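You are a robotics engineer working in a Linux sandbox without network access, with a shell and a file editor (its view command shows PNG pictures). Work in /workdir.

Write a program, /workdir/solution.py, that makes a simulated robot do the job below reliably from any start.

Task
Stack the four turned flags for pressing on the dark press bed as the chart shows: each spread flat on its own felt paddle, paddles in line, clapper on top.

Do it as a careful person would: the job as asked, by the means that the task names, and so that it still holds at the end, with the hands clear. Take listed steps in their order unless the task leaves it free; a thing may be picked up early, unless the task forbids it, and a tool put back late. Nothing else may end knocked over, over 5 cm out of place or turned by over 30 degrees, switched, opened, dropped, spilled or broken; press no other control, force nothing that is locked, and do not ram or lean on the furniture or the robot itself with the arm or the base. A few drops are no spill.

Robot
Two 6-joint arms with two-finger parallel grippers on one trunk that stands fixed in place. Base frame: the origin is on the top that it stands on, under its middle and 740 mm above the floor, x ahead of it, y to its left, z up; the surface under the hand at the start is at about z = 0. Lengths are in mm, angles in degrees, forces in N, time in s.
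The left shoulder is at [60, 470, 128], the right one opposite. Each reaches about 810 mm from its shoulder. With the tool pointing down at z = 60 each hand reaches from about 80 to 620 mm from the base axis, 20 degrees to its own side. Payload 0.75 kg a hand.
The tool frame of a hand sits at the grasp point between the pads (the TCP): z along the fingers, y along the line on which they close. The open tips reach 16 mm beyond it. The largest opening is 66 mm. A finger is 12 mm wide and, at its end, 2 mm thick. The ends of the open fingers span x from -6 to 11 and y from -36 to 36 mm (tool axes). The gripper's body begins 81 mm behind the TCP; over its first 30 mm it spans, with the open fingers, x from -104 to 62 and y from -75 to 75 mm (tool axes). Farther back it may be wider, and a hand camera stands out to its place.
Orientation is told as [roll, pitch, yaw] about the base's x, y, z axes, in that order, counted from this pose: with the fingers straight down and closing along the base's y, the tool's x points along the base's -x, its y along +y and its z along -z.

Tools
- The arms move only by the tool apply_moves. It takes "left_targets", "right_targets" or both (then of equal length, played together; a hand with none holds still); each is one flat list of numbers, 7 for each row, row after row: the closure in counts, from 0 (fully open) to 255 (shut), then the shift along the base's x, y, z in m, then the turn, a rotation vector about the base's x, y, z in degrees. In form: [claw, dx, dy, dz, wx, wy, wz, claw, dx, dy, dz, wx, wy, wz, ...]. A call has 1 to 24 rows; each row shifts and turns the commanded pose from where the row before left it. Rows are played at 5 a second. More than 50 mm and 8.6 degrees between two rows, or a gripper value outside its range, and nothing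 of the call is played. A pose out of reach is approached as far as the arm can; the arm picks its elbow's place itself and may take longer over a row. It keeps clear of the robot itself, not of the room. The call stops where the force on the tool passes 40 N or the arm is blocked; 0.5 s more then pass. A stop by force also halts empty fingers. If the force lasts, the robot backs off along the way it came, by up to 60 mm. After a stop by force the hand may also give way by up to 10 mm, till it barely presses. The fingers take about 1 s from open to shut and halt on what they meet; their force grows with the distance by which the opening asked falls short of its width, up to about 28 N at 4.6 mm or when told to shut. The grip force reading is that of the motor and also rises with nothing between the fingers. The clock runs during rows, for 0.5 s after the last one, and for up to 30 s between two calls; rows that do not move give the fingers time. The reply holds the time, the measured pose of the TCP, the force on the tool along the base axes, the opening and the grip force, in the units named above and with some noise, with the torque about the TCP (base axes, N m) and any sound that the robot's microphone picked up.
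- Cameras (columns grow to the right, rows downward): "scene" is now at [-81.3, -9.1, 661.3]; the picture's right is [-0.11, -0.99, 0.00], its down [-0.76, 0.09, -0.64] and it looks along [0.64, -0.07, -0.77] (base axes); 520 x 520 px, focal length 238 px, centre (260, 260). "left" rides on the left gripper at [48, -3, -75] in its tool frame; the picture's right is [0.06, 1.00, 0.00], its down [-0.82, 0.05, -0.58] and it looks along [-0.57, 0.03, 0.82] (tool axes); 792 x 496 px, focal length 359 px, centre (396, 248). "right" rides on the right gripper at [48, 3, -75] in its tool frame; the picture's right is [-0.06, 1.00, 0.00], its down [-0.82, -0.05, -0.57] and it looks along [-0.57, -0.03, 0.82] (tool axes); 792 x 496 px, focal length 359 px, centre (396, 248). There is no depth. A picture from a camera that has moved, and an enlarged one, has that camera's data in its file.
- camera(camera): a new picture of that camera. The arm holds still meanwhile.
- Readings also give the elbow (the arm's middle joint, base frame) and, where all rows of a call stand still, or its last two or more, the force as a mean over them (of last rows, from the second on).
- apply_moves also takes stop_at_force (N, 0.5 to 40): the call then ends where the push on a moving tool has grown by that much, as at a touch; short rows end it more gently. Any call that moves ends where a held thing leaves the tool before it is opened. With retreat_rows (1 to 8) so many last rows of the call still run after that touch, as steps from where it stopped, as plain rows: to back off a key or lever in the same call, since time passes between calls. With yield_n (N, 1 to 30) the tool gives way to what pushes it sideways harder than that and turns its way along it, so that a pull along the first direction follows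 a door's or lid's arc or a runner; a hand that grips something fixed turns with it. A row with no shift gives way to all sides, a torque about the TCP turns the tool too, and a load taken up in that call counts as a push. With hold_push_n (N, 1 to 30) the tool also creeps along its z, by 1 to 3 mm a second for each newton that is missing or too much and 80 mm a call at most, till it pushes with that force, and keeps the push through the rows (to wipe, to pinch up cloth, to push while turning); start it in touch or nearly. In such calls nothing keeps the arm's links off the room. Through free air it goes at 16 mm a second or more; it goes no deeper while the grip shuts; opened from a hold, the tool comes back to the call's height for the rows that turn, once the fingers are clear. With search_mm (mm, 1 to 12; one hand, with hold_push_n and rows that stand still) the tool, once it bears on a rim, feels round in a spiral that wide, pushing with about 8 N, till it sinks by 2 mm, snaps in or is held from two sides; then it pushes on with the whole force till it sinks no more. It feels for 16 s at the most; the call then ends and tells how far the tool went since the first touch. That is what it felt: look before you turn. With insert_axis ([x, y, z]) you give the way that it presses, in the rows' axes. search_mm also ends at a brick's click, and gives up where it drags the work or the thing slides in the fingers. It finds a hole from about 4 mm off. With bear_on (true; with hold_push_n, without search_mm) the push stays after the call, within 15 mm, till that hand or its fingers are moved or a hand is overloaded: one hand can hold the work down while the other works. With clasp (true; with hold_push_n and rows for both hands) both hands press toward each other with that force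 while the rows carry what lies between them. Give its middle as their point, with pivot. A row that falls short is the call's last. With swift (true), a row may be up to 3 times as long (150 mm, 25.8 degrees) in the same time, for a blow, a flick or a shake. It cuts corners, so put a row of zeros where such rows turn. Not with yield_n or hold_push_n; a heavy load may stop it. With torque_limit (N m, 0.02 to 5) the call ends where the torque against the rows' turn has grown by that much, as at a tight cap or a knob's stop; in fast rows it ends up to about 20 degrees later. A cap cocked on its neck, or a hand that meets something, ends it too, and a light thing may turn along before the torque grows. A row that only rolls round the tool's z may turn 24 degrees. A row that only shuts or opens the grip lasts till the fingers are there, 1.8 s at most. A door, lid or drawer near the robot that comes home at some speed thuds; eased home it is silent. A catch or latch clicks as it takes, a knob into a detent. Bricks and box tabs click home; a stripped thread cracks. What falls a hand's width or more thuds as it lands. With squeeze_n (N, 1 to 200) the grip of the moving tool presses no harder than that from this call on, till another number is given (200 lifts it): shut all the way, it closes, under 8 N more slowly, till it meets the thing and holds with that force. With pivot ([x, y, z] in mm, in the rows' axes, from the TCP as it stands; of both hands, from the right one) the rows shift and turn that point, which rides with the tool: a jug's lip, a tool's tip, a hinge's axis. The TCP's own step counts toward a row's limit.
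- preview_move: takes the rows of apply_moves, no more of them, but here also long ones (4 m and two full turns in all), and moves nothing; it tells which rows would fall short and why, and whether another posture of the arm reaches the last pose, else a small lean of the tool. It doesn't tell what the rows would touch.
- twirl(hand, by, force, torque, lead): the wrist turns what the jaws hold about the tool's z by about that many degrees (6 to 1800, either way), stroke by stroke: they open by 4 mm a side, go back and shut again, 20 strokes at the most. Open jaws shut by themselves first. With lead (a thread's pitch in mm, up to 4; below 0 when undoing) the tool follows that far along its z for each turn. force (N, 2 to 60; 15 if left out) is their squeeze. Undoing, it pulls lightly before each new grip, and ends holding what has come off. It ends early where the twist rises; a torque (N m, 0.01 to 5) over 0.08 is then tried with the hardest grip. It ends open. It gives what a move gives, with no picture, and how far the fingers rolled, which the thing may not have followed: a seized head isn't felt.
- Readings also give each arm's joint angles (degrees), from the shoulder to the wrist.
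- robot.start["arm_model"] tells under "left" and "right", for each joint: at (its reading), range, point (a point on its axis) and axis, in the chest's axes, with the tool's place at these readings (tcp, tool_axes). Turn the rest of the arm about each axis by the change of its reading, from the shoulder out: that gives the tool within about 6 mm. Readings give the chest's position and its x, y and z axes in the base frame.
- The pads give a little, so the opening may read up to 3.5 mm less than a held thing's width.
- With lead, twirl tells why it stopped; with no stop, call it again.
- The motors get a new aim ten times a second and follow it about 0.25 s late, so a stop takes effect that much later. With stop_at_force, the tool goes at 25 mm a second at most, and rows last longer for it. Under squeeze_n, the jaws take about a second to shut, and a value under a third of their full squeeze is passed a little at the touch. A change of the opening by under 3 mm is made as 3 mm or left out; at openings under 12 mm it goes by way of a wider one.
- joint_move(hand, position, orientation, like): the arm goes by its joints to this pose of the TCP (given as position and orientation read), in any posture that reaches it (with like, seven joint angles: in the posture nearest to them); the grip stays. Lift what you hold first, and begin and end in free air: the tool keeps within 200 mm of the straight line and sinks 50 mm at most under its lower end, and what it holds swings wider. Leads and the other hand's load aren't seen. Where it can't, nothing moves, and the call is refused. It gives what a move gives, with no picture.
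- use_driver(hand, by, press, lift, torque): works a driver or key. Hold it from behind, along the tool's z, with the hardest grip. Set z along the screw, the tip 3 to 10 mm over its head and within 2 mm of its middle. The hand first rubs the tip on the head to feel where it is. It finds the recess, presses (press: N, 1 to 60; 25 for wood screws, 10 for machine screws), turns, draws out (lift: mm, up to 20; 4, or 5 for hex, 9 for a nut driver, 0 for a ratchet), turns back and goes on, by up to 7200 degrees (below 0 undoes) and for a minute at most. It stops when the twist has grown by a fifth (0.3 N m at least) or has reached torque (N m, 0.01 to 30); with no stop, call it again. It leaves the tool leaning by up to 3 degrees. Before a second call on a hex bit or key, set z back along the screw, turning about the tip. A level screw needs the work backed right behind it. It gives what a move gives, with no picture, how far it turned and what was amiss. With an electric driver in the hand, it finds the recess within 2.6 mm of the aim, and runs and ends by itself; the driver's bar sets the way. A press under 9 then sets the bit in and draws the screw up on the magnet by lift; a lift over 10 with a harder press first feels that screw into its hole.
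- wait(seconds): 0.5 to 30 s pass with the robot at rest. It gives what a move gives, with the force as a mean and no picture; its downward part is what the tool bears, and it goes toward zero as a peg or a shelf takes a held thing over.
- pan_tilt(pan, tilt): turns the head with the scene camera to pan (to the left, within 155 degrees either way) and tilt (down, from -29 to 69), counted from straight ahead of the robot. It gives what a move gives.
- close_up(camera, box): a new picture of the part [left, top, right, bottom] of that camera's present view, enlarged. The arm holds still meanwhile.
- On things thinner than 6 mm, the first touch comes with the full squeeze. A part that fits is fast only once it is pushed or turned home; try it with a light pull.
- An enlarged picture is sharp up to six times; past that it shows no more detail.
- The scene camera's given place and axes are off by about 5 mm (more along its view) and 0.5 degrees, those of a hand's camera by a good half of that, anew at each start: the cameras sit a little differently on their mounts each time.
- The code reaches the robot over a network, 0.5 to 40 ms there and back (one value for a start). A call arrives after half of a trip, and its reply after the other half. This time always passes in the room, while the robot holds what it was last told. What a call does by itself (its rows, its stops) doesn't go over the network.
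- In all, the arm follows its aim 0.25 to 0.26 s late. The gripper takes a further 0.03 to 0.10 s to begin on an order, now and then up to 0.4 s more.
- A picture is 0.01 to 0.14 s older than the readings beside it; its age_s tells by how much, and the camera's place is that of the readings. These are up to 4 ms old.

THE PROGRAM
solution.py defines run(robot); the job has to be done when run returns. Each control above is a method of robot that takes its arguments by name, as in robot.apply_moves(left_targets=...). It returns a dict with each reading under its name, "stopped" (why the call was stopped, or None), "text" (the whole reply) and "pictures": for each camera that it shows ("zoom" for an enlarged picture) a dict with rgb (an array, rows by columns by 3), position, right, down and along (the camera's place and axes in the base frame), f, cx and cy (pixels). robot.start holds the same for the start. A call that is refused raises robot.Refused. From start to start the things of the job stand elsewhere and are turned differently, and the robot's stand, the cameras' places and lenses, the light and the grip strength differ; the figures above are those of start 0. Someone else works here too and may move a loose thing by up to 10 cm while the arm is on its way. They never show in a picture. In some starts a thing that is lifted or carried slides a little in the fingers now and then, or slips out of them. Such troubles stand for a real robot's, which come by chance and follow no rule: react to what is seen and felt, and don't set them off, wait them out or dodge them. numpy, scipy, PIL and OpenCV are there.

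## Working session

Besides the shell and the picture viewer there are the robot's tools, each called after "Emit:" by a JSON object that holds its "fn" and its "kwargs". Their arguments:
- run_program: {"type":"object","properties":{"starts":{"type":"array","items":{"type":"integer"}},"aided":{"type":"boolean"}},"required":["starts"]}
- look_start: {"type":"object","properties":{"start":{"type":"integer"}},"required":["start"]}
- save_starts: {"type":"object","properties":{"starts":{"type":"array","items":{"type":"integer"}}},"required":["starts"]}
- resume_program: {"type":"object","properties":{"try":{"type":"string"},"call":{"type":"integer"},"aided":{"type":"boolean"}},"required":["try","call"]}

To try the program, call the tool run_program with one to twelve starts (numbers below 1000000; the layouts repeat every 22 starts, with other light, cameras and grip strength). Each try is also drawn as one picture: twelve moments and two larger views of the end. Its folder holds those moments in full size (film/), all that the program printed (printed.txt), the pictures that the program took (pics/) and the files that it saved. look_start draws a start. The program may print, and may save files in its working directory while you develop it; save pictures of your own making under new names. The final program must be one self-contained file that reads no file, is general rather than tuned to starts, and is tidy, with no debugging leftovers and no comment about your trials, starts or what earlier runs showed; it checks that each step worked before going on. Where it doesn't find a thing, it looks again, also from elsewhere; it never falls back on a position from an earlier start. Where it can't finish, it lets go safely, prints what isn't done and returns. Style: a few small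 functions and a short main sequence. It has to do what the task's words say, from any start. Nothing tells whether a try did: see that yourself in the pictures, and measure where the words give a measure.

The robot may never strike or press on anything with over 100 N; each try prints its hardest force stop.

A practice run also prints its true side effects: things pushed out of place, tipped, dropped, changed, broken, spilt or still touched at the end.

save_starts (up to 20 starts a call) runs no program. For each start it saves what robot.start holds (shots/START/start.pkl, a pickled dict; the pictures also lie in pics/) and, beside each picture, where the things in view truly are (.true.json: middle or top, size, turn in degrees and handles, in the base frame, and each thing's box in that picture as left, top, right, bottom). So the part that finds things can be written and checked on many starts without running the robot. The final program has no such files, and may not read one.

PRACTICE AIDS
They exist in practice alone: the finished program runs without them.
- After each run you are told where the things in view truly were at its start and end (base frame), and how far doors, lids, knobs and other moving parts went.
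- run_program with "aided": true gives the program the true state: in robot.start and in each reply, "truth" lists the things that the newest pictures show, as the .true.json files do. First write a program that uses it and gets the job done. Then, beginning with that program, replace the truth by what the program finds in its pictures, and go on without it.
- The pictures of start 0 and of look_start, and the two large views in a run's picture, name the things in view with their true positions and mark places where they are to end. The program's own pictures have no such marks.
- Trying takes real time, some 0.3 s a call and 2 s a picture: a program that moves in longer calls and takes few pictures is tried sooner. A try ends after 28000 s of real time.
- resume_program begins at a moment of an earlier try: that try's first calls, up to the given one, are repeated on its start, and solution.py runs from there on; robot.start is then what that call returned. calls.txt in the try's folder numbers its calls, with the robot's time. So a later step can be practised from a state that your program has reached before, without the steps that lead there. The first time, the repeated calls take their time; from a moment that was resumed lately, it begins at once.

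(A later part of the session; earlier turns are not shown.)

```bash
cd /workdir && cat build.sh && wc -l src/*.py && cat src/a_geometry.py src/c_arm.py
```

```text
#!/bin/sh
cd /workdir; cat src/a_geometry.py src/b_vision.py src/c_arm.py src/d_cell.py src/e_task.py "$@" > solution.py; python3 -m py_compile solution.py
   71 src/a_geometry.py
  300 src/b_vision.py
  239 src/c_arm.py
  374 src/d_cell.py
  424 src/e_task.py
 1408 total
"""Stack four flags for pressing as the chart shows: paddle, flag, ..., clapper.

Lengths are in mm and angles in degrees. A pose is a 4 x 4 matrix in the base frame.
A hand's pose has z pointing back along the fingers and y along their closing line.
"""
from itertools import product

import cv2
import numpy as np
from numpy.linalg import inv, norm
from scipy.linalg import block_diag

CHART_ORDER = ("deer", "holly", "star", "forest")


class Trouble(Exception):
    """A step did not work out; look again before going on."""


# ---------------------------------------------------------------- geometry

def rotation(vector):
    return cv2.Rodrigues(np.radians(np.asarray(vector, float)))[0]


def frame(position, axes):
    result = np.eye(4)
    result[:3, :3], result[:3, 3] = axes, position
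    return result


def pose(x=0, y=0, z=0, yaw=0, pitch=0, roll=0):
    return frame((x, y, z), rotation((0, 0, yaw)) @ rotation((0, pitch, 0)) @ rotation((roll, 0, 0)))


def nudged(start, twist):
    """The pose shifted by twist[:3] and turned about its own origin by twist[3:]."""
    return frame(start[:3, 3] + twist[:3], rotation(twist[3:]) @ start[:3, :3])


def between(start, end):
    """The twist that takes one pose to another."""
    turn = cv2.Rodrigues(end[:3, :3] @ start[:3, :3].T)[0].ravel()
    return np.r_[end[:3, 3] - start[:3, 3], np.degrees(turn)]


def spread(*twist):
    """The doubt (a covariance) about a pose that may be wrong by about this twist."""
    return np.diag(np.square(twist))


def apply(transform, points):
    return np.asarray(points) @ transform[:3, :3].T + transform[:3, 3]


def raised(start, by):
    return pose(z=by) @ start


def heading(of):
    return np.degrees(np.arctan2(of[1, 0], of[0, 0]))


def tilt(of):
    return np.degrees(np.arccos(min(of[2, 2], 1)))


def wrapped(angle, period=360):
    return (angle + period / 2) % period - period / 2


# ---------------------------------------------------------------- arms

JOINTS = [0, 1, 3, 4, 5, 6]                           # the joints that move, of the seven read
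SAG = np.array([0, 1.0, 0.35, 0, 0, 0])               # how far gravity draws each past its aim
PLAY = np.array([0.12, 0.8, 0.4, 0.15, 0.18, 0.12])   # how far friction holds each back
JOINT_DOUBT = np.array([0.5, 0.6, 0.6, 2, 1.2, 3])    # how far a joint may be from its reading
DRIFT = np.array([3, 3, 2.5, 0.35, 0.35, 0.35])       # what that leaves unexplained, per 300 mm
ELBOW_ROOM = 513                                      # beyond this y an elbow is too near the side wall
WIDEST = 66
TIPS = pose(z=16)                                     # the hand, seen from between its fingertips
FINGER = np.array([*product((-6, 5), (0, 3), [-16]), *product((-21, 22), (5.5, 38), [42])])
RACK = np.array([*product((-25, 28), (7, 60), (43, 60))])
BODY = np.array([*product((-62, 20, 104), (-75, 0, 75), [81]), *product((-70, -40), (-20, 20), [60])])


def moving_parts(gap):
    """The corners of both fingers and of the racks that carry them."""
    return np.array([(part + (0, gap / 2, 0)) * (1, side, 1) for part in (FINGER, RACK) for side in (-1, 1)])


def fingertip_error(picture, mount):
    """How far from their given place the open fingertips appear to the hand's camera."""
    view, brightness = View(picture, np.eye(4), mount), cv2.GaussianBlur(picture["rgb"], (0, 0), 0.8).max(2)
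    corners, rays = np.array([[-6, -33, -16], [-6, 33, -16]]), []
    for side, (column, row) in zip((-1, 1), view.project(corners).astype(int) - (45, 35)):
        window = brightness[row:row + 95, column:column + 90]
        dark = np.uint8(window < min(0.45 * np.percentile(window, 85), 75))
        labels = cv2.connectedComponents(cv2.morphologyEx(dark, cv2.MORPH_OPEN, np.ones((2, 2))))[1]
        rows, columns = np.nonzero(labels == np.bincount(labels[labels > 0], minlength=1).argmax())
        tip = (rows + side * columns / 2).argmin()
        rays.append(mount[:3, :3] @ [*((column + columns[tip], row + rows[tip]) - view.centre) / view.focus, 1])
    depths = np.linalg.lstsq(np.c_[-rays[0], rays[1]], corners[1] - corners[0], rcond=None)[0]
    return mount[:3, 3] + depths @ rays / 2 - corners.mean(0)


class Arm:
    """One arm: its kinematics, moves that allow for friction, and its true pose as seen."""

    def __init__(self, robot, side):
        self.robot, self.side = robot, side
        model, chest = robot.start["arm_model"][side], robot.start["chest position"]
        self.home, self.limits, self.axes, self.pivots = (
            np.array(model[key], float)[JOINTS] for key in ("at", "range", "axis", "point"))
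        self.axes /= norm(self.axes, axis=1)[:, None]
        self.pivots += chest
        self.at_home = self.read_pose(robot.start)
        self.mount = inv(self.at_home) @ camera_pose(robot.start["pictures"][side])
        self.tip_errors = [fingertip_error(robot.start["pictures"][side], self.mount)]
        self.no_go = []                        # poses of which it has fallen short
        self.load = self.origin = None         # what it holds, and where that lay
        self.grip = self.first_grip = None     # the hand's pose on the load, now and when taken
        self.opening, self.way = WIDEST, np.array([0, 1, 1, 0, 0, 0])
        self.error = np.zeros(12)    # of each joint, then of the hand as a twist
        self.doubt = self.first_doubt = spread(*JOINT_DOUBT, 5, 5, 5, 0.4, 0.4, 0.4)
        self.read(robot.start)
        self.forget_aim()

    def read_pose(self, reply):
        roll, pitch, yaw = reply[self.side + "_orientation"]
        return pose(*reply[self.side + "_position"], yaw, pitch, roll)

    def read(self, reply):
        self.joints = np.array(reply[self.side + "_joint angles"])[JOINTS]
        self.gap, self.squeeze = reply[self.side + "_finger_gap"], reply[self.side + "_finger_force"]
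        self.support = reply[self.side + "_contact_force"][2]
        self.refine(self.read_pose(reply))

    def refine(self, hand):
        joints = self.solve(hand, self.joints)
        if abs(joints - self.joints).max() < 2:
            self.joints = joints

    @property
    def holding(self):
        return self.gap > 0.9 and self.squeeze > 1.2

    def forward(self, joints):
        """The hand's pose at these joint angles, and its twist for one degree of each."""
        chain, axes, pivots = np.eye(4), [], []
        for axis, pivot, angle in zip(self.axes, self.pivots, joints - self.home):
            axes.append(chain[:3, :3] @ axis)
            pivots.append(apply(chain, pivot))
            turn = rotation(axis * angle)
            chain = chain @ frame(pivot - turn @ pivot, turn)
        hand = chain @ self.at_home
        return hand, np.c_[np.radians(np.cross(axes, hand[:3, 3] - pivots)), axes].T

    def elbow(self, joints):
        waist, shoulder = (rotation(axis * angle) for axis, angle in zip(self.axes, (joints - self.home)[:2]))
        return self.pivots[1] + waist @ shoulder @ (self.pivots[2] - self.pivots[1])

    def solve(self, hand, joints):
        for _ in range(15):
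            now, jacobian = self.forward(joints)
            step = np.linalg.lstsq(jacobian, between(now, hand), rcond=None)[0]
            joints = joints + np.clip(step, -25, 25)
            if abs(step).max() < 0.01:
                return joints
        return np.full(6, np.nan)

    def pose_at(self, joints):
        """Where the hand truly is at these readings, going by what its camera has seen."""
        return nudged(self.forward(joints + self.error[:6])[0], self.error[6:])

    @property
    def pose(self):
        return self.pose_at(self.joints)

    def joints_for(self, hand, margin=(1, 1, 4, 1, 1, 1)):
        """The readings at which the hand truly has this pose, or None if it is out of reach."""
        x, y, z = apply(hand, (0, 0, 200)) - self.pivots[1]
        if norm((x, y, z)) > 630:
            return None
        bearing = np.degrees(np.arctan2(y, x))
        waist, roll = self.axes[0, 2] * np.array([bearing, wrapped(bearing - heading(hand))])
        joints = self.solve(nudged(hand, -self.error[6:]), np.array([waist, 15, 80, 0, 85, roll])) - self.error[:6]
        joints[5] = wrapped(joints[5])
        inside = (joints > self.limits[:, 0] + margin) & (joints < self.limits[:, 1] - margin)
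        return joints if inside.all() else None

    def reachable(self, hand):
        """The pose, or else the hand upright at its place, if it can't get there as it leans."""
        return hand if self.joints_for(hand) is not None else pose(*hand[:3, 3], heading(hand))

    def view(self):
        picture = self.robot.camera(camera=self.side)["pictures"][self.side]
        self.refine(camera_pose(picture) @ inv(self.mount))
        if self.gap > WIDEST - 1:
            self.tip_errors.append(fingertip_error(picture, self.mount))
        errors = [error for error in self.tip_errors if norm(error) < 16] or [np.zeros(3)]
        view = View(picture, self.pose, pose(*-np.median(errors, 0)) @ self.mount)
        for part in moving_parts(self.gap):
            view.mask(apply(self.pose, part))
        return view

    @property
    def error_effect(self):
        return np.c_[self.forward(self.joints)[1], np.eye(6)]

    @property
    def pose_doubt(self):
        return self.error_effect @ self.doubt @ self.error_effect.T

    def learn(self, correction, remaining):
        """Put a correction of the hand's pose down to errors of the joints (a Kalman step)."""
        gain = self.doubt @ self.error_effect.T @ inv(self.pose_doubt)
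        self.doubt = self.doubt - gain @ (self.pose_doubt - remaining) @ gain.T
        self.error = self.error + gain @ correction

    def forget_aim(self):
        """Estimate the commanded joints anew, after the robot has changed them by itself."""
        self.aim = self.joints - SAG + PLAY * self.way

    def play(self, twists, **options):
        """Play rows of shifts and turns; a stop is trouble."""
        rows = [[round(255 * (1 - self.opening / WIDEST)), *twist[:3] / 1000, *twist[3:]] for twist in twists]
        for first in range(0, len(rows), 24):
            targets = {self.side + "_targets": np.ravel(rows[first:first + 24]).tolist()}
            reply = self.robot.apply_moves(**targets, **options)
            self.read(reply)
            if reply["stopped"]:
                self.forget_aim()
                raise Trouble(f"the {self.side} arm was stopped: {reply['stopped']}")

    def line(self, start, hand, stride=30, pivot=(0, 0, 0)):
        """Joint angles that take a point of the hand along a straight line, gently at both ends.

        The hand turns about the vertical, so that a level load stays level.
        """
        goal = self.joints_for(hand)
        if goal is None:
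            return None
        first, last = (self.forward(joints)[0] @ pose(*pivot) for joints in (start, goal))
        by_joints = self.axes[0, 2] * ((goal - start)[0] - (goal - start)[5])
        turn = by_joints + wrapped(heading(last) - heading(first) - by_joints)
        shift, lean = np.split(between(first, frame(last[:3, 3], rotation((0, 0, -turn)) @ last[:3, :3])), 2)
        count, path = int(max(norm(shift) / stride, norm([turn, *lean / 2]) / 5.5)) + 1, [start]
        for part in (1 - np.cos(np.linspace(0, np.pi, count + 1)[1:])) / 2:
            axes = rotation((0, 0, part * turn)) @ rotation(part * lean) @ first[:3, :3]
            path.append(self.solve(frame(first[:3, 3] + part * shift - axes @ pivot, axes), path[-1]))
            inside = (path[-1] > self.limits[:, 0] - 1) & (path[-1] < self.limits[:, 1] + 1)
            if not inside.all() or self.elbow(path[-1])[1] > max(ELBOW_ROOM, self.elbow(start)[1] + 2):
                return None
        return path[1:]

    def follow(self, hand, stride, pivot=(0, 0, 0), **options):
        """Play a line to the pose, each joint aimed past its friction; returns the joints' miss."""
        path = self.line(self.joints, hand, stride, pivot)
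        if path is None:
            raise Trouble(f"the {self.side} arm can't reach {hand[:3, 3].round()}")
        twists, last = [], self.joints
        for joints in path:
            moving = abs(joints - last) > 0.12
            self.way, last = np.where(moving, np.sign(joints - last), self.way), np.where(moving, joints, last)
            aim = np.where(moving, joints - SAG + PLAY * self.way, self.aim)
            twist, self.aim = between(self.forward(self.aim)[0], self.forward(aim)[0]), aim
            parts = int(max(norm(twist[:3]) / 49, norm(twist[3:]) / 8.5)) + 1
            twists += [twist / parts] * parts
        travelled = sum(norm(twist[:3]) / 300 + norm(twist[3:]) / 90 for twist in twists)
        self.doubt = self.doubt + travelled * spread(*np.zeros(6), *DRIFT)
        self.play(twists, **options)
        return self.joints - path[-1]

    def move(self, hand, stride=30, within=12, pivot=(0, 0, 0)):
        """Go straight to the pose, and correct what is left down to about `within` mm."""
        for bearable in (35, 20, 20, 20):
            lag = self.follow(hand, stride, pivot)
            self.aim = self.aim + 0.6 * lag.clip(-1.5, 1.5)
            miss = between(self.pose, hand)
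            miss = max(norm(miss[:3]), 2.5 * norm(miss[3:]))
            if miss > bearable:
                self.forget_aim()
                self.no_go.append(hand)
                raise Trouble(f"the {self.side} arm fell short of {hand[:3, 3].round()}")
            if miss < within:
                return

    def touch_down(self, hand, force):
        """Sink onto a pose in short steps until something bears the hand, then push steadily."""
        self.move(raised(hand, 11), 8, within=1.5)
        free = min(self.support, 5)
        for height in range(6, -11, -2):
            self.follow(raised(hand, height), 4)
            if self.support > max(free, 3) + 3:
                break
        self.press(force, 4)

    def press(self, force, rows, **options):
        """Hold a steady push on what is below."""
        before = self.pose
        self.play([np.zeros(6)] * rows, hold_push_n=force, insert_axis=[0, 0, -1], **options)
        self.aim = self.solve(raised(self.forward(self.aim)[0], (self.pose - before)[2, 3]), self.aim)

    def fingers(self, opening):
        if opening != self.opening:
            self.opening = opening
            self.play([np.zeros(6)], squeeze_n=200)
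```

```bash
cd /workdir && cat src/e_task.py
```

```text
# ---------------------------------------------------------------- choosing how to take things

HOLDS = {"paddle": (-82, 3, 30), "clapper": (0, 36, 26)}   # the fingertips' x and z on it, its width there
PINCH = 30                                                 # the opening that gathers a fold of a flag
PINCHES = [pose(10, yaw=turn) @ TIPS for turn in (90, -90)]
COMFORT = (5, 5, 26, 5, 5, 4)                              # how far plans stay from the joints' limits
POSTS = ((60, 470, 82), (60, -470, 82), (0, 10, 60))       # the robot's own columns: x, y, radius
GUARD = np.array([(62 * np.cos(angle), 100 * np.sin(angle), 40) for angle in np.radians(range(0, 360, 15))]
                 + [(50 * np.cos(angle), 50 * np.sin(angle), 0) for angle in np.radians(range(0, 360, 30))])
SPOTS = [*product(range(200, 400, 20), range(-100, 101, 20), [12]),    # where to put a thing aside: board, table
         *product(range(200, 400, 20), range(-500, -399, 20), [0])]
MOST_PUSH = 42                                             # the bed has to stay within 50 of its place


def in_room(cell, hand, points):
    """Whether the hand with these points of it stays off the wall, the chart and the robot's own columns."""
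    points = apply(hand, points)
    x, y, z = apply(inv(cell.board.pose), points).T
    return y.max() < 530 and (x - z / 5 < np.where(abs(y) < 260, 185, 290)).all() and all(
        norm(part[:, :2] - post[:2], axis=1).min() > post[2] - spare
        for post in POSTS for part, spare in ((apply(hand, GUARD), 0), (points, 22)))


def hand_points(gap):
    parts = moving_parts(gap)
    blends = [share * parts[:, None] + (1 - share) * parts[:, :, None] for share in (0.2, 0.4)]
    return np.vstack([np.reshape(blends, (-1, 3)), BODY])


def has_room(cell, thing, hand, gap):
    """Whether the hand, at work on a thing, touches nothing else."""
    points = apply(hand, hand_points(gap))
    below = ground(cell.besides(thing), points, margin=4)[0]
    return in_room(cell, hand, hand_points(gap)) and (points[:, 2] > below - 3).all()


def fits(cell, thing, where, margin):
    """Whether the thing, put there, would keep a margin to the others."""
    there = Thing(thing.kind, where, thing.shape)
    neighbours = [other for other in cell.besides(thing) if other not in cell.riders(thing)
                  and other.place[2] + max((box[3] for box in other.shape.boxes), default=2) > where[2, 3] + 4]
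    return all(np.min(one.distance(other.rim), initial=99) > margin
               for neighbour in neighbours for one, other in ((there, neighbour), (neighbour, there)))


def carrying(cell, thing, start, goal):
    """A thing's poses over start and goal, high enough to pass over what lies between."""
    height = max(cell.height_along(start, goal, 100, thing), start[2, 3]) + (28 if thing.kind in HOLDS else 82)
    return [raised(where, height - where[2, 3]) for where in (start, goal)]


def effort(cell, arm, thing, start, grip, goal):
    """How awkward it is for an arm to take a thing by this grip from start to goal; inf if it can't."""
    gap = HOLDS[thing.kind][2] + 24 if thing.kind in HOLDS else PINCH
    hands = [where @ grip for where in (start, goal, *carrying(cell, thing, start, goal))]
    joints = [arm.joints_for(hand, COMFORT) for hand in hands + [hand @ pose(z=HOVER) for hand in hands[:2]]]
    if any(one is None for one in joints) or not all(has_room(cell, thing, hand, gap) for hand in hands[:2]):
        return np.inf
    if max(arm.elbow(one)[1] for one in joints) > ELBOW_ROOM - 6:
        return np.inf
    if any(norm(between(hand, failed) * (1, 1, 0.2, 3, 3, 1)) < 20 for hand in hands for failed in arm.no_go):
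        return np.inf
    path = arm.line(joints[2], hands[3], pivot=inv(grip)[:3, 3])
    rim = apply(inv(grip), thing.shape.rim)
    points = np.vstack([BODY, rim]) if in_room(cell, hands[2], rim) else BODY
    if path is None or not all(in_room(cell, arm.pose_at(one), points) for one in path):
        return np.inf
    return len(path) + tilt(grip) - grip[0, 0]


def grips(thing, lean):
    """The hand's poses on a thing in which it can take it, leaning by so much."""
    if thing.kind in PRINTS:
        return PINCHES
    x, z, _ = HOLDS[thing.kind]
    tips = pose(x - lean / 5 * (thing.kind == "paddle"), 0, z + lean / 15)
    return [tips @ pose(yaw=turn, pitch=pitch) @ TIPS for turn, pitch in product((0, 180), {lean, -lean})]


def best_way(cell, arm, thing, start, goals):
    """The easiest grip and goal for an arm, or None."""
    for lean in (0, 12, 24, 35) if thing.kind in HOLDS else [0]:
        ways = list(product(grips(thing, lean), goals))
        efforts = [effort(cell, arm, thing, start, *way) for way in ways]
        if min(efforts) < np.inf:
            return ways[np.argmin(efforts)]
    return None


def plan_aside(cell, thing, goals):
    """Arm, grip and goal to move a thing to a free place from which the right arm gets it to its seat, or None."""
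    arms = [arm for arm in (cell.left, cell.right) if best_way(cell, arm, thing, thing.pose, [thing.pose])]
    spots = [(*spot, yaw) for spot in SPOTS for yaw in (0, 90, -90, 180)] if arms and thing.kind in HOLDS else []
    for x, y, z, yaw in sorted(spots, key=lambda spot: np.hypot(spot[0] - 60, 470 + abs(spot[1])) + abs(spot[3]) / 3):
        spot = pose(x, y, z, yaw) @ pose(-HOLDS[thing.kind][0])
        if (cell.board.distance(spot[:3, 3])[0] < -50 or z == 0) and fits(cell, thing, spot, 15):
            for arm in arms:
                way = best_way(cell, arm, thing, thing.pose, [spot])
                if way and best_way(cell, cell.right, thing, spot, goals):
                    return arm, *way
    return None


def lies_free(cell, thing, where):
    """Whether the thing, slid there, would be well supported and apart from the others."""
    rim = apply(where, thing.shape.rim)
    if thing.kind in HOLDS:
        return cell.board.distance(where[:3, 3])[0] < -25 and fits(cell, thing, where, 4)
    apart = all(norm(rim[:, None] - other.rim, axis=2).min() > 8 for other in cell.loose if other is not thing)
    level = np.ptp(ground(cell.things, rim, margin=12)[0]) < 1
    return apart and level and has_room(cell, thing, where @ PINCHES[0], PINCH + 20)


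def plan_slide(cell, thing, goals):
    """Arm, touch and goal to slide a thing that can't be taken where it lies to the nearest place where it can."""
    if thing.kind in PRINTS:
        points = thing.shape.rim[::3] * 0.7
        points = points[np.argsort(-cell.bed.distance(apply(thing.pose, points))[0])[:3]]
    else:
        points = [(x, 0, 10.7 if thing.kind == "paddle" else 56) for x in (0, 30, -30)]
        points = [point for point in points if cell.board.distance(apply(thing.pose, point))[0] < -20]
    touches = [pose(*point, turn) @ TIPS for point in points for turn in range(0, 360, 30)]
    for distance, angle in product(range(10, 111, 10), range(0, 360, 15)):
        enough, goal = (pose(*apply(pose(yaw=angle), (way, 0, 0))) @ thing.pose for way in (distance, distance + 12))
        for arm in (cell.right, cell.left) if lies_free(cell, thing, goal) else ():
            if all(best_way(cell, arm, thing, where, [where] if thing.kind in HOLDS else goals)
                   for where in (enough, goal)):
                efforts = [effort(cell, arm, thing, thing.pose, touch, goal) for touch in touches]
                if np.isfinite(efforts).any():
                    return arm, touches[np.isfinite(efforts).argmax()], goal
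    raise Trouble(f"no hand can get at the {thing.kind}")


# ---------------------------------------------------------------- handling

def take_hold(arm, thing, grip, least_gap, most_gap):
    if not least_gap < arm.gap < most_gap:
        raise Trouble(f"the fingers didn't get hold of the {thing.kind}")
    held = inv(thing.pose) @ arm.pose
    if thing.kind in HOLDS:    # the pads have drawn it in line
        held = frame(held[:3, 3] * (1, 0, 1), grip[:3, :3])
    arm.load, arm.origin, arm.grip, arm.first_grip = thing, thing.pose, held, held


def check_load(cell, arm):
    if not arm.holding:
        raise Trouble(f"the {arm.load.kind} has slipped out of the fingers")
    cell.look(arm)


def carry(cell, arm, goal):
    """Lift the load and take it over a goal."""
    start, end = carrying(cell, arm.load, arm.pose @ inv(arm.grip), goal)
    arm.move(start @ arm.grip, 15)
    check_load(cell, arm)
    arm.move(end @ arm.grip, 20, pivot=inv(arm.grip)[:3, 3])


def lift_off(arm):
    arm.move(arm.reachable(arm.pose @ pose(z=60)), 15)
    arm.fingers(WIDEST)


def let_go(arm):
    """Open the fingers just enough, and lift them off."""
    arm.fingers(HOLDS[arm.load.kind][2] + 20 if arm.load and arm.load.kind in HOLDS else max(PINCH, arm.opening))
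    arm.load = None
    lift_off(arm)


def set_down(cell, arm, goal):
    """Carry the load to a goal, given as a function, and leave it there. A flag lands tip first."""
    thing = arm.load
    carry(cell, arm, goal() @ pose(-65 * (thing.kind in PRINTS)))
    check_load(cell, arm)
    if thing.kind in PRINTS:
        arm.move(goal() @ pose(6, z=20) @ arm.grip, 8, within=2.5)
        arm.follow(raised(goal(), 9) @ arm.grip, 4)
    else:
        arm.move(raised(goal(), 14) @ arm.grip, 8, within=1.5)
        check_load(cell, arm)
        arm.touch_down(raised(goal(), -2) @ arm.grip, 2)
    cell.put(thing, arm.origin, goal())
    let_go(arm)
    cell.locate(arm, thing)


def move_rigid(cell, arm, thing, grip, goal):
    """Pick up a paddle or the clapper and set it down at a goal."""
    width = HOLDS[thing.kind][2]
    if cell.approach(arm, thing, grip):
        arm.fingers(width + 24)
        arm.move(thing.pose @ grip, 10, within=2)
        arm.fingers(0)
        take_hold(arm, thing, grip, width - 5, width + 5)
        set_down(cell, arm, goal)


def set_fingertips(cell, arm, thing, touch, opening, force):
    """Set the fingertips down on a thing; False if it turns out to have moved."""
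    if not cell.approach(arm, thing, touch):
        return False
    arm.fingers(opening)
    arm.touch_down(thing.pose @ touch, force)
    return True


def move_flag(cell, arm, flag, grip, goal):
    """Pinch up a fold of a flag and lay the flag down at a goal."""
    if set_fingertips(cell, arm, flag, grip, PINCH, 5):
        cell.pinched.add(flag.kind)
        arm.opening, flag.shape = 0, CREASED[flag.kind]
        arm.press(5, 5, squeeze_n=8)
        take_hold(arm, flag, grip, 0.8, 10)
        set_down(cell, arm, goal)


def smooth(cell, flag):
    """Set the fingertips lightly on both sides of a flag's crease, and draw it apart."""
    arm, way = cell.right, best_way(cell, cell.right, flag, flag.pose, [flag.pose])
    if way and set_fingertips(cell, arm, flag, way[0], 20, 2):
        arm.fingers(38)
        lift_off(arm)
        cell.locate(arm, flag)


def slide(cell, arm, thing, touch, goal):
    """Slide a thing to a goal under the fingertips."""
    if set_fingertips(cell, arm, thing, touch, 0 if thing.kind in PRINTS else 44, 5):
        arm.follow(goal @ inv(thing.pose) @ arm.pose, 6, hold_push_n=5)
        cell.put(thing, thing.pose, goal)
        lift_off(arm)
        cell.locate(arm, thing)


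def pat_down(cell, arm, paddle):
    """Press on a paddle that the crease of the flag below still holds up."""
    touch = min((pose(15, 0, 10.7, turn) @ TIPS for turn in range(0, 360, 90)),
                key=lambda one: effort(cell, arm, paddle, paddle.pose, one, paddle.pose))
    if set_fingertips(cell, arm, paddle, touch, PINCH, 6):
        arm.press(6, 10)
        lift_off(arm)
        cell.locate(arm, paddle)


def shift_bed(cell):
    """Push the bed a little farther onto the board if it might tip, or if it lies over flags."""
    arm, bed = cell.right, cell.bed
    free = [flag for flag in cell.loose if flag.kind in PRINTS and has_room(cell, flag, flag.pose @ PINCHES[0], PINCH)]
    if len(free) == 4 and cell.board.distance(bed.place)[0] < -30:
        return
    inward = cell.board.place - bed.place
    turn = max(range(0, 360, 90), key=lambda yaw: (bed.pose @ pose(yaw=yaw))[:3, 0] @ inward)
    push = 0
    while push + cell.bed_pushed < MOST_PUSH and fits(cell, bed, bed.pose @ pose(yaw=turn) @ pose(push + 2), 2):
        push += 2
    if push < 10:
        return
    if not cell.approach(arm, bed, pose(yaw=turn) @ pose(-120, z=8) @ TIPS):
        raise Trouble("the bed is not where it seemed to be")
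    start = bed.pose
    lean = pose(pitch=-22) @ TIPS    # fingertips first: the fingers' backs would wedge the bed down
    side = pose(*bed.place[:2], 20, heading(bed.pose) + turn) @ pose(-100)
    arm.move(side @ pose(-20, z=20) @ lean, 10, pivot=(0, 0, -16))
    arm.move(side @ pose(-15) @ lean, 10, within=2)
    cell.bed_pushed += push
    arm.move(side @ pose(push, z=4) @ lean, 6)
    arm.move(side @ pose(push - 30, z=14) @ lean, 10)
    let_go(arm)
    cell.survey()
    if norm(bed.place - start[:3, 3]) < push / 2:
        cell.bed_pushed -= push / 2
        raise Trouble("the bed didn't give way")


# ---------------------------------------------------------------- the job

TRIES = 16
LAYERS = [kind for flag in CHART_ORDER for kind in ("paddle", flag)] + ["clapper"]


def seat(cell, kind, turn=0):
    """Where the next layer belongs: flags in the middle of the felt, the rest in line with what is below."""
    offset = pose(9, z=24) if cell.top is cell.bed else pose(13, z=10.7) if kind in PRINTS else pose(z=13)
    return cell.top.pose @ offset @ pose(yaw=turn)


def seats(cell, kind):
    return [seat(cell, kind, turn) for turn in ((0, 180) if kind == "clapper" else (0,))]


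def misfit(cell, thing):
    """How far a thing is from its seat along and about each axis, in shares of what is allowed."""
    shift, turn = ((22, 10), 25) if thing.kind in PRINTS else ((12, 12), 6) if cell.top is cell.bed else ((6, 5), 4)
    errors = [abs(between(np.eye(4), inv(where) @ thing.pose)) for where in seats(cell, thing.kind)]
    return min(errors, key=norm) / (*shift, 3, 2.5, 2.5, turn)


def untidy(cell):
    """Whether a layer has shifted under the top one, and it is still worth restacking."""
    return cell.put_aside < 5 and cell.juts_out()


def clear_away(cell, thing):
    """Put a paddle or the clapper aside, to get at what is below it."""
    if not (plan := plan_aside(cell, thing, [thing.pose])):
        raise Trouble(f"there is no room to put the {thing.kind} aside")
    cell.put_aside += 1
    move_rigid(cell, plan[0], thing, plan[1], lambda: plan[2])


def bring(cell, thing):
    """Take one step that gets a thing nearer to its seat."""
    goals, off, below = seats(cell, thing.kind), misfit(cell, thing), cell.top
    rise = thing.place[2] - goals[0][2, 3]
    if below.distance(thing.place)[0] < -20 and (rise < -7 or rise > 9 and tilt(thing.pose) < 2):
        raise Trouble("the stack is not as high as it seemed")
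    if thing.kind == "paddle" and cell.stack and off[[0, 1, 5]].max() < min(off[2:5].max(), 2.5) and off.max() < 3.5:
        pat_down(cell, cell.right, thing)
    elif way := best_way(cell, cell.right, thing, thing.pose, goals):
        move, offset = move_flag if thing.kind in PRINTS else move_rigid, inv(below.pose) @ way[1]
        move(cell, cell.right, thing, way[0], lambda: below.pose @ offset)
    elif plan := plan_aside(cell, thing, goals):
        move_rigid(cell, plan[0], thing, plan[1], lambda: plan[2])
        if not cell.in_place(cell.overview(), below) or untidy(cell):
            raise Trouble("the stack is not as it was left")
    else:
        arm, touch, goal = plan_slide(cell, thing, goals)
        slide(cell, arm, thing, touch, goal)


def inspect(cell, thing):
    """Look from close by at a thing on the stack."""
    cell.travel(cell.right, seat(cell, thing.kind) @ pose(-70, z=110))
    cell.right.fingers(WIDEST)
    cell.locate(cell.right, thing)


def settle(cell, thing):
    """Bring a thing to its seat, until a look shows that it sits there."""
    for attempt in range(8):
        if misfit(cell, thing).max() < max(1, attempt / 4):
            return
        bring(cell, thing)
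    raise Trouble(f"the {thing.kind} doesn't come to sit on the stack")


def flatten(cell, flag):
    """Smooth a flag that is too rucked for the next paddle to press it flat; lay it anew if that doesn't help."""
    for remedy in (smooth, smooth, bring, smooth, None):
        if laid_length(cell.last_view, flag, cell.top) >= 80:
            return
        if remedy:
            remedy(cell, flag)
            settle(cell, flag)
    print(f"The {flag.kind} flag doesn't come to lie quite flat.")


def choose(cell, kind):
    """The thing for the next layer: a paddle that bears the next flag, or else the nearest bare one."""
    upcoming, place = LAYERS[len(cell.stack):][:2], seat(cell, kind)[:3, 3]
    return min(cell.seek(kind), key=lambda thing: norm(thing.place - place) + sum(
        -2000 if flag.kind in upcoming else 2000 for flag in cell.riders(thing)))


def add_layer(cell, kind):
    thing = choose(cell, kind)
    if misfit(cell, thing).max() < 3:
        inspect(cell, thing)
    settle(cell, thing)
    if kind in PRINTS:
        flatten(cell, thing)
    cell.loose.remove(thing)
    cell.stack.append(thing)
    if untidy(cell):
        raise Trouble("something juts out of the stack")


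def obstruction(cell):
    """The uppermost thing that has to come off the bed before stacking can go on, or None."""
    if not cell.heap:
        return cell.top if untidy(cell) else None
    kind, thing = LAYERS[len(cell.stack)], max(cell.heap, key=lambda one: one.place[2])
    is_next = kind in HOLDS and cell.heap == [choose(cell, kind)] and thing.place[2] < seat(cell, kind)[2, 3] + 9
    return None if is_next else thing


def make_safe(cell, arm):
    """Put back what the hand still holds, and lift the hand clear."""
    origin = arm.origin
    try:
        if arm.load and arm.holding:
            set_down(cell, arm, lambda: origin)
    except Trouble as trouble:
        print("While putting back:", trouble)
        if arm.load and arm.holding:
            load = arm.pose @ inv(arm.grip)
            arm.touch_down(raised(arm.pose, cell.height_along(load, load, 30, arm.load) - load[2, 3]), 2)
    if arm.pose[2, 3] < 220:
        let_go(arm)


def run(robot):
    cell = Cell(robot)
    for tries_left in reversed(range(TRIES)):
        try:
            for arm in (cell.left, cell.right):
                make_safe(cell, arm)
            cell.survey()
            if not tries_left or len(cell.stack) == len(LAYERS) and not untidy(cell):
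                break
            if thing := obstruction(cell):
                clear_away(cell, thing)
                continue
            if not cell.stack:
                shift_bed(cell)
            for kind in LAYERS[len(cell.stack):]:
                add_layer(cell, kind)
        except (Trouble, robot.Refused, np.linalg.LinAlgError) as trouble:
            print("Looking again:", trouble)
    if missing := LAYERS[len(cell.stack):]:
        print("Not stacked:", ", ".join(missing))
    else:
        print("A paddle is out of line." if cell.juts_out() else "The stack is complete.")
```

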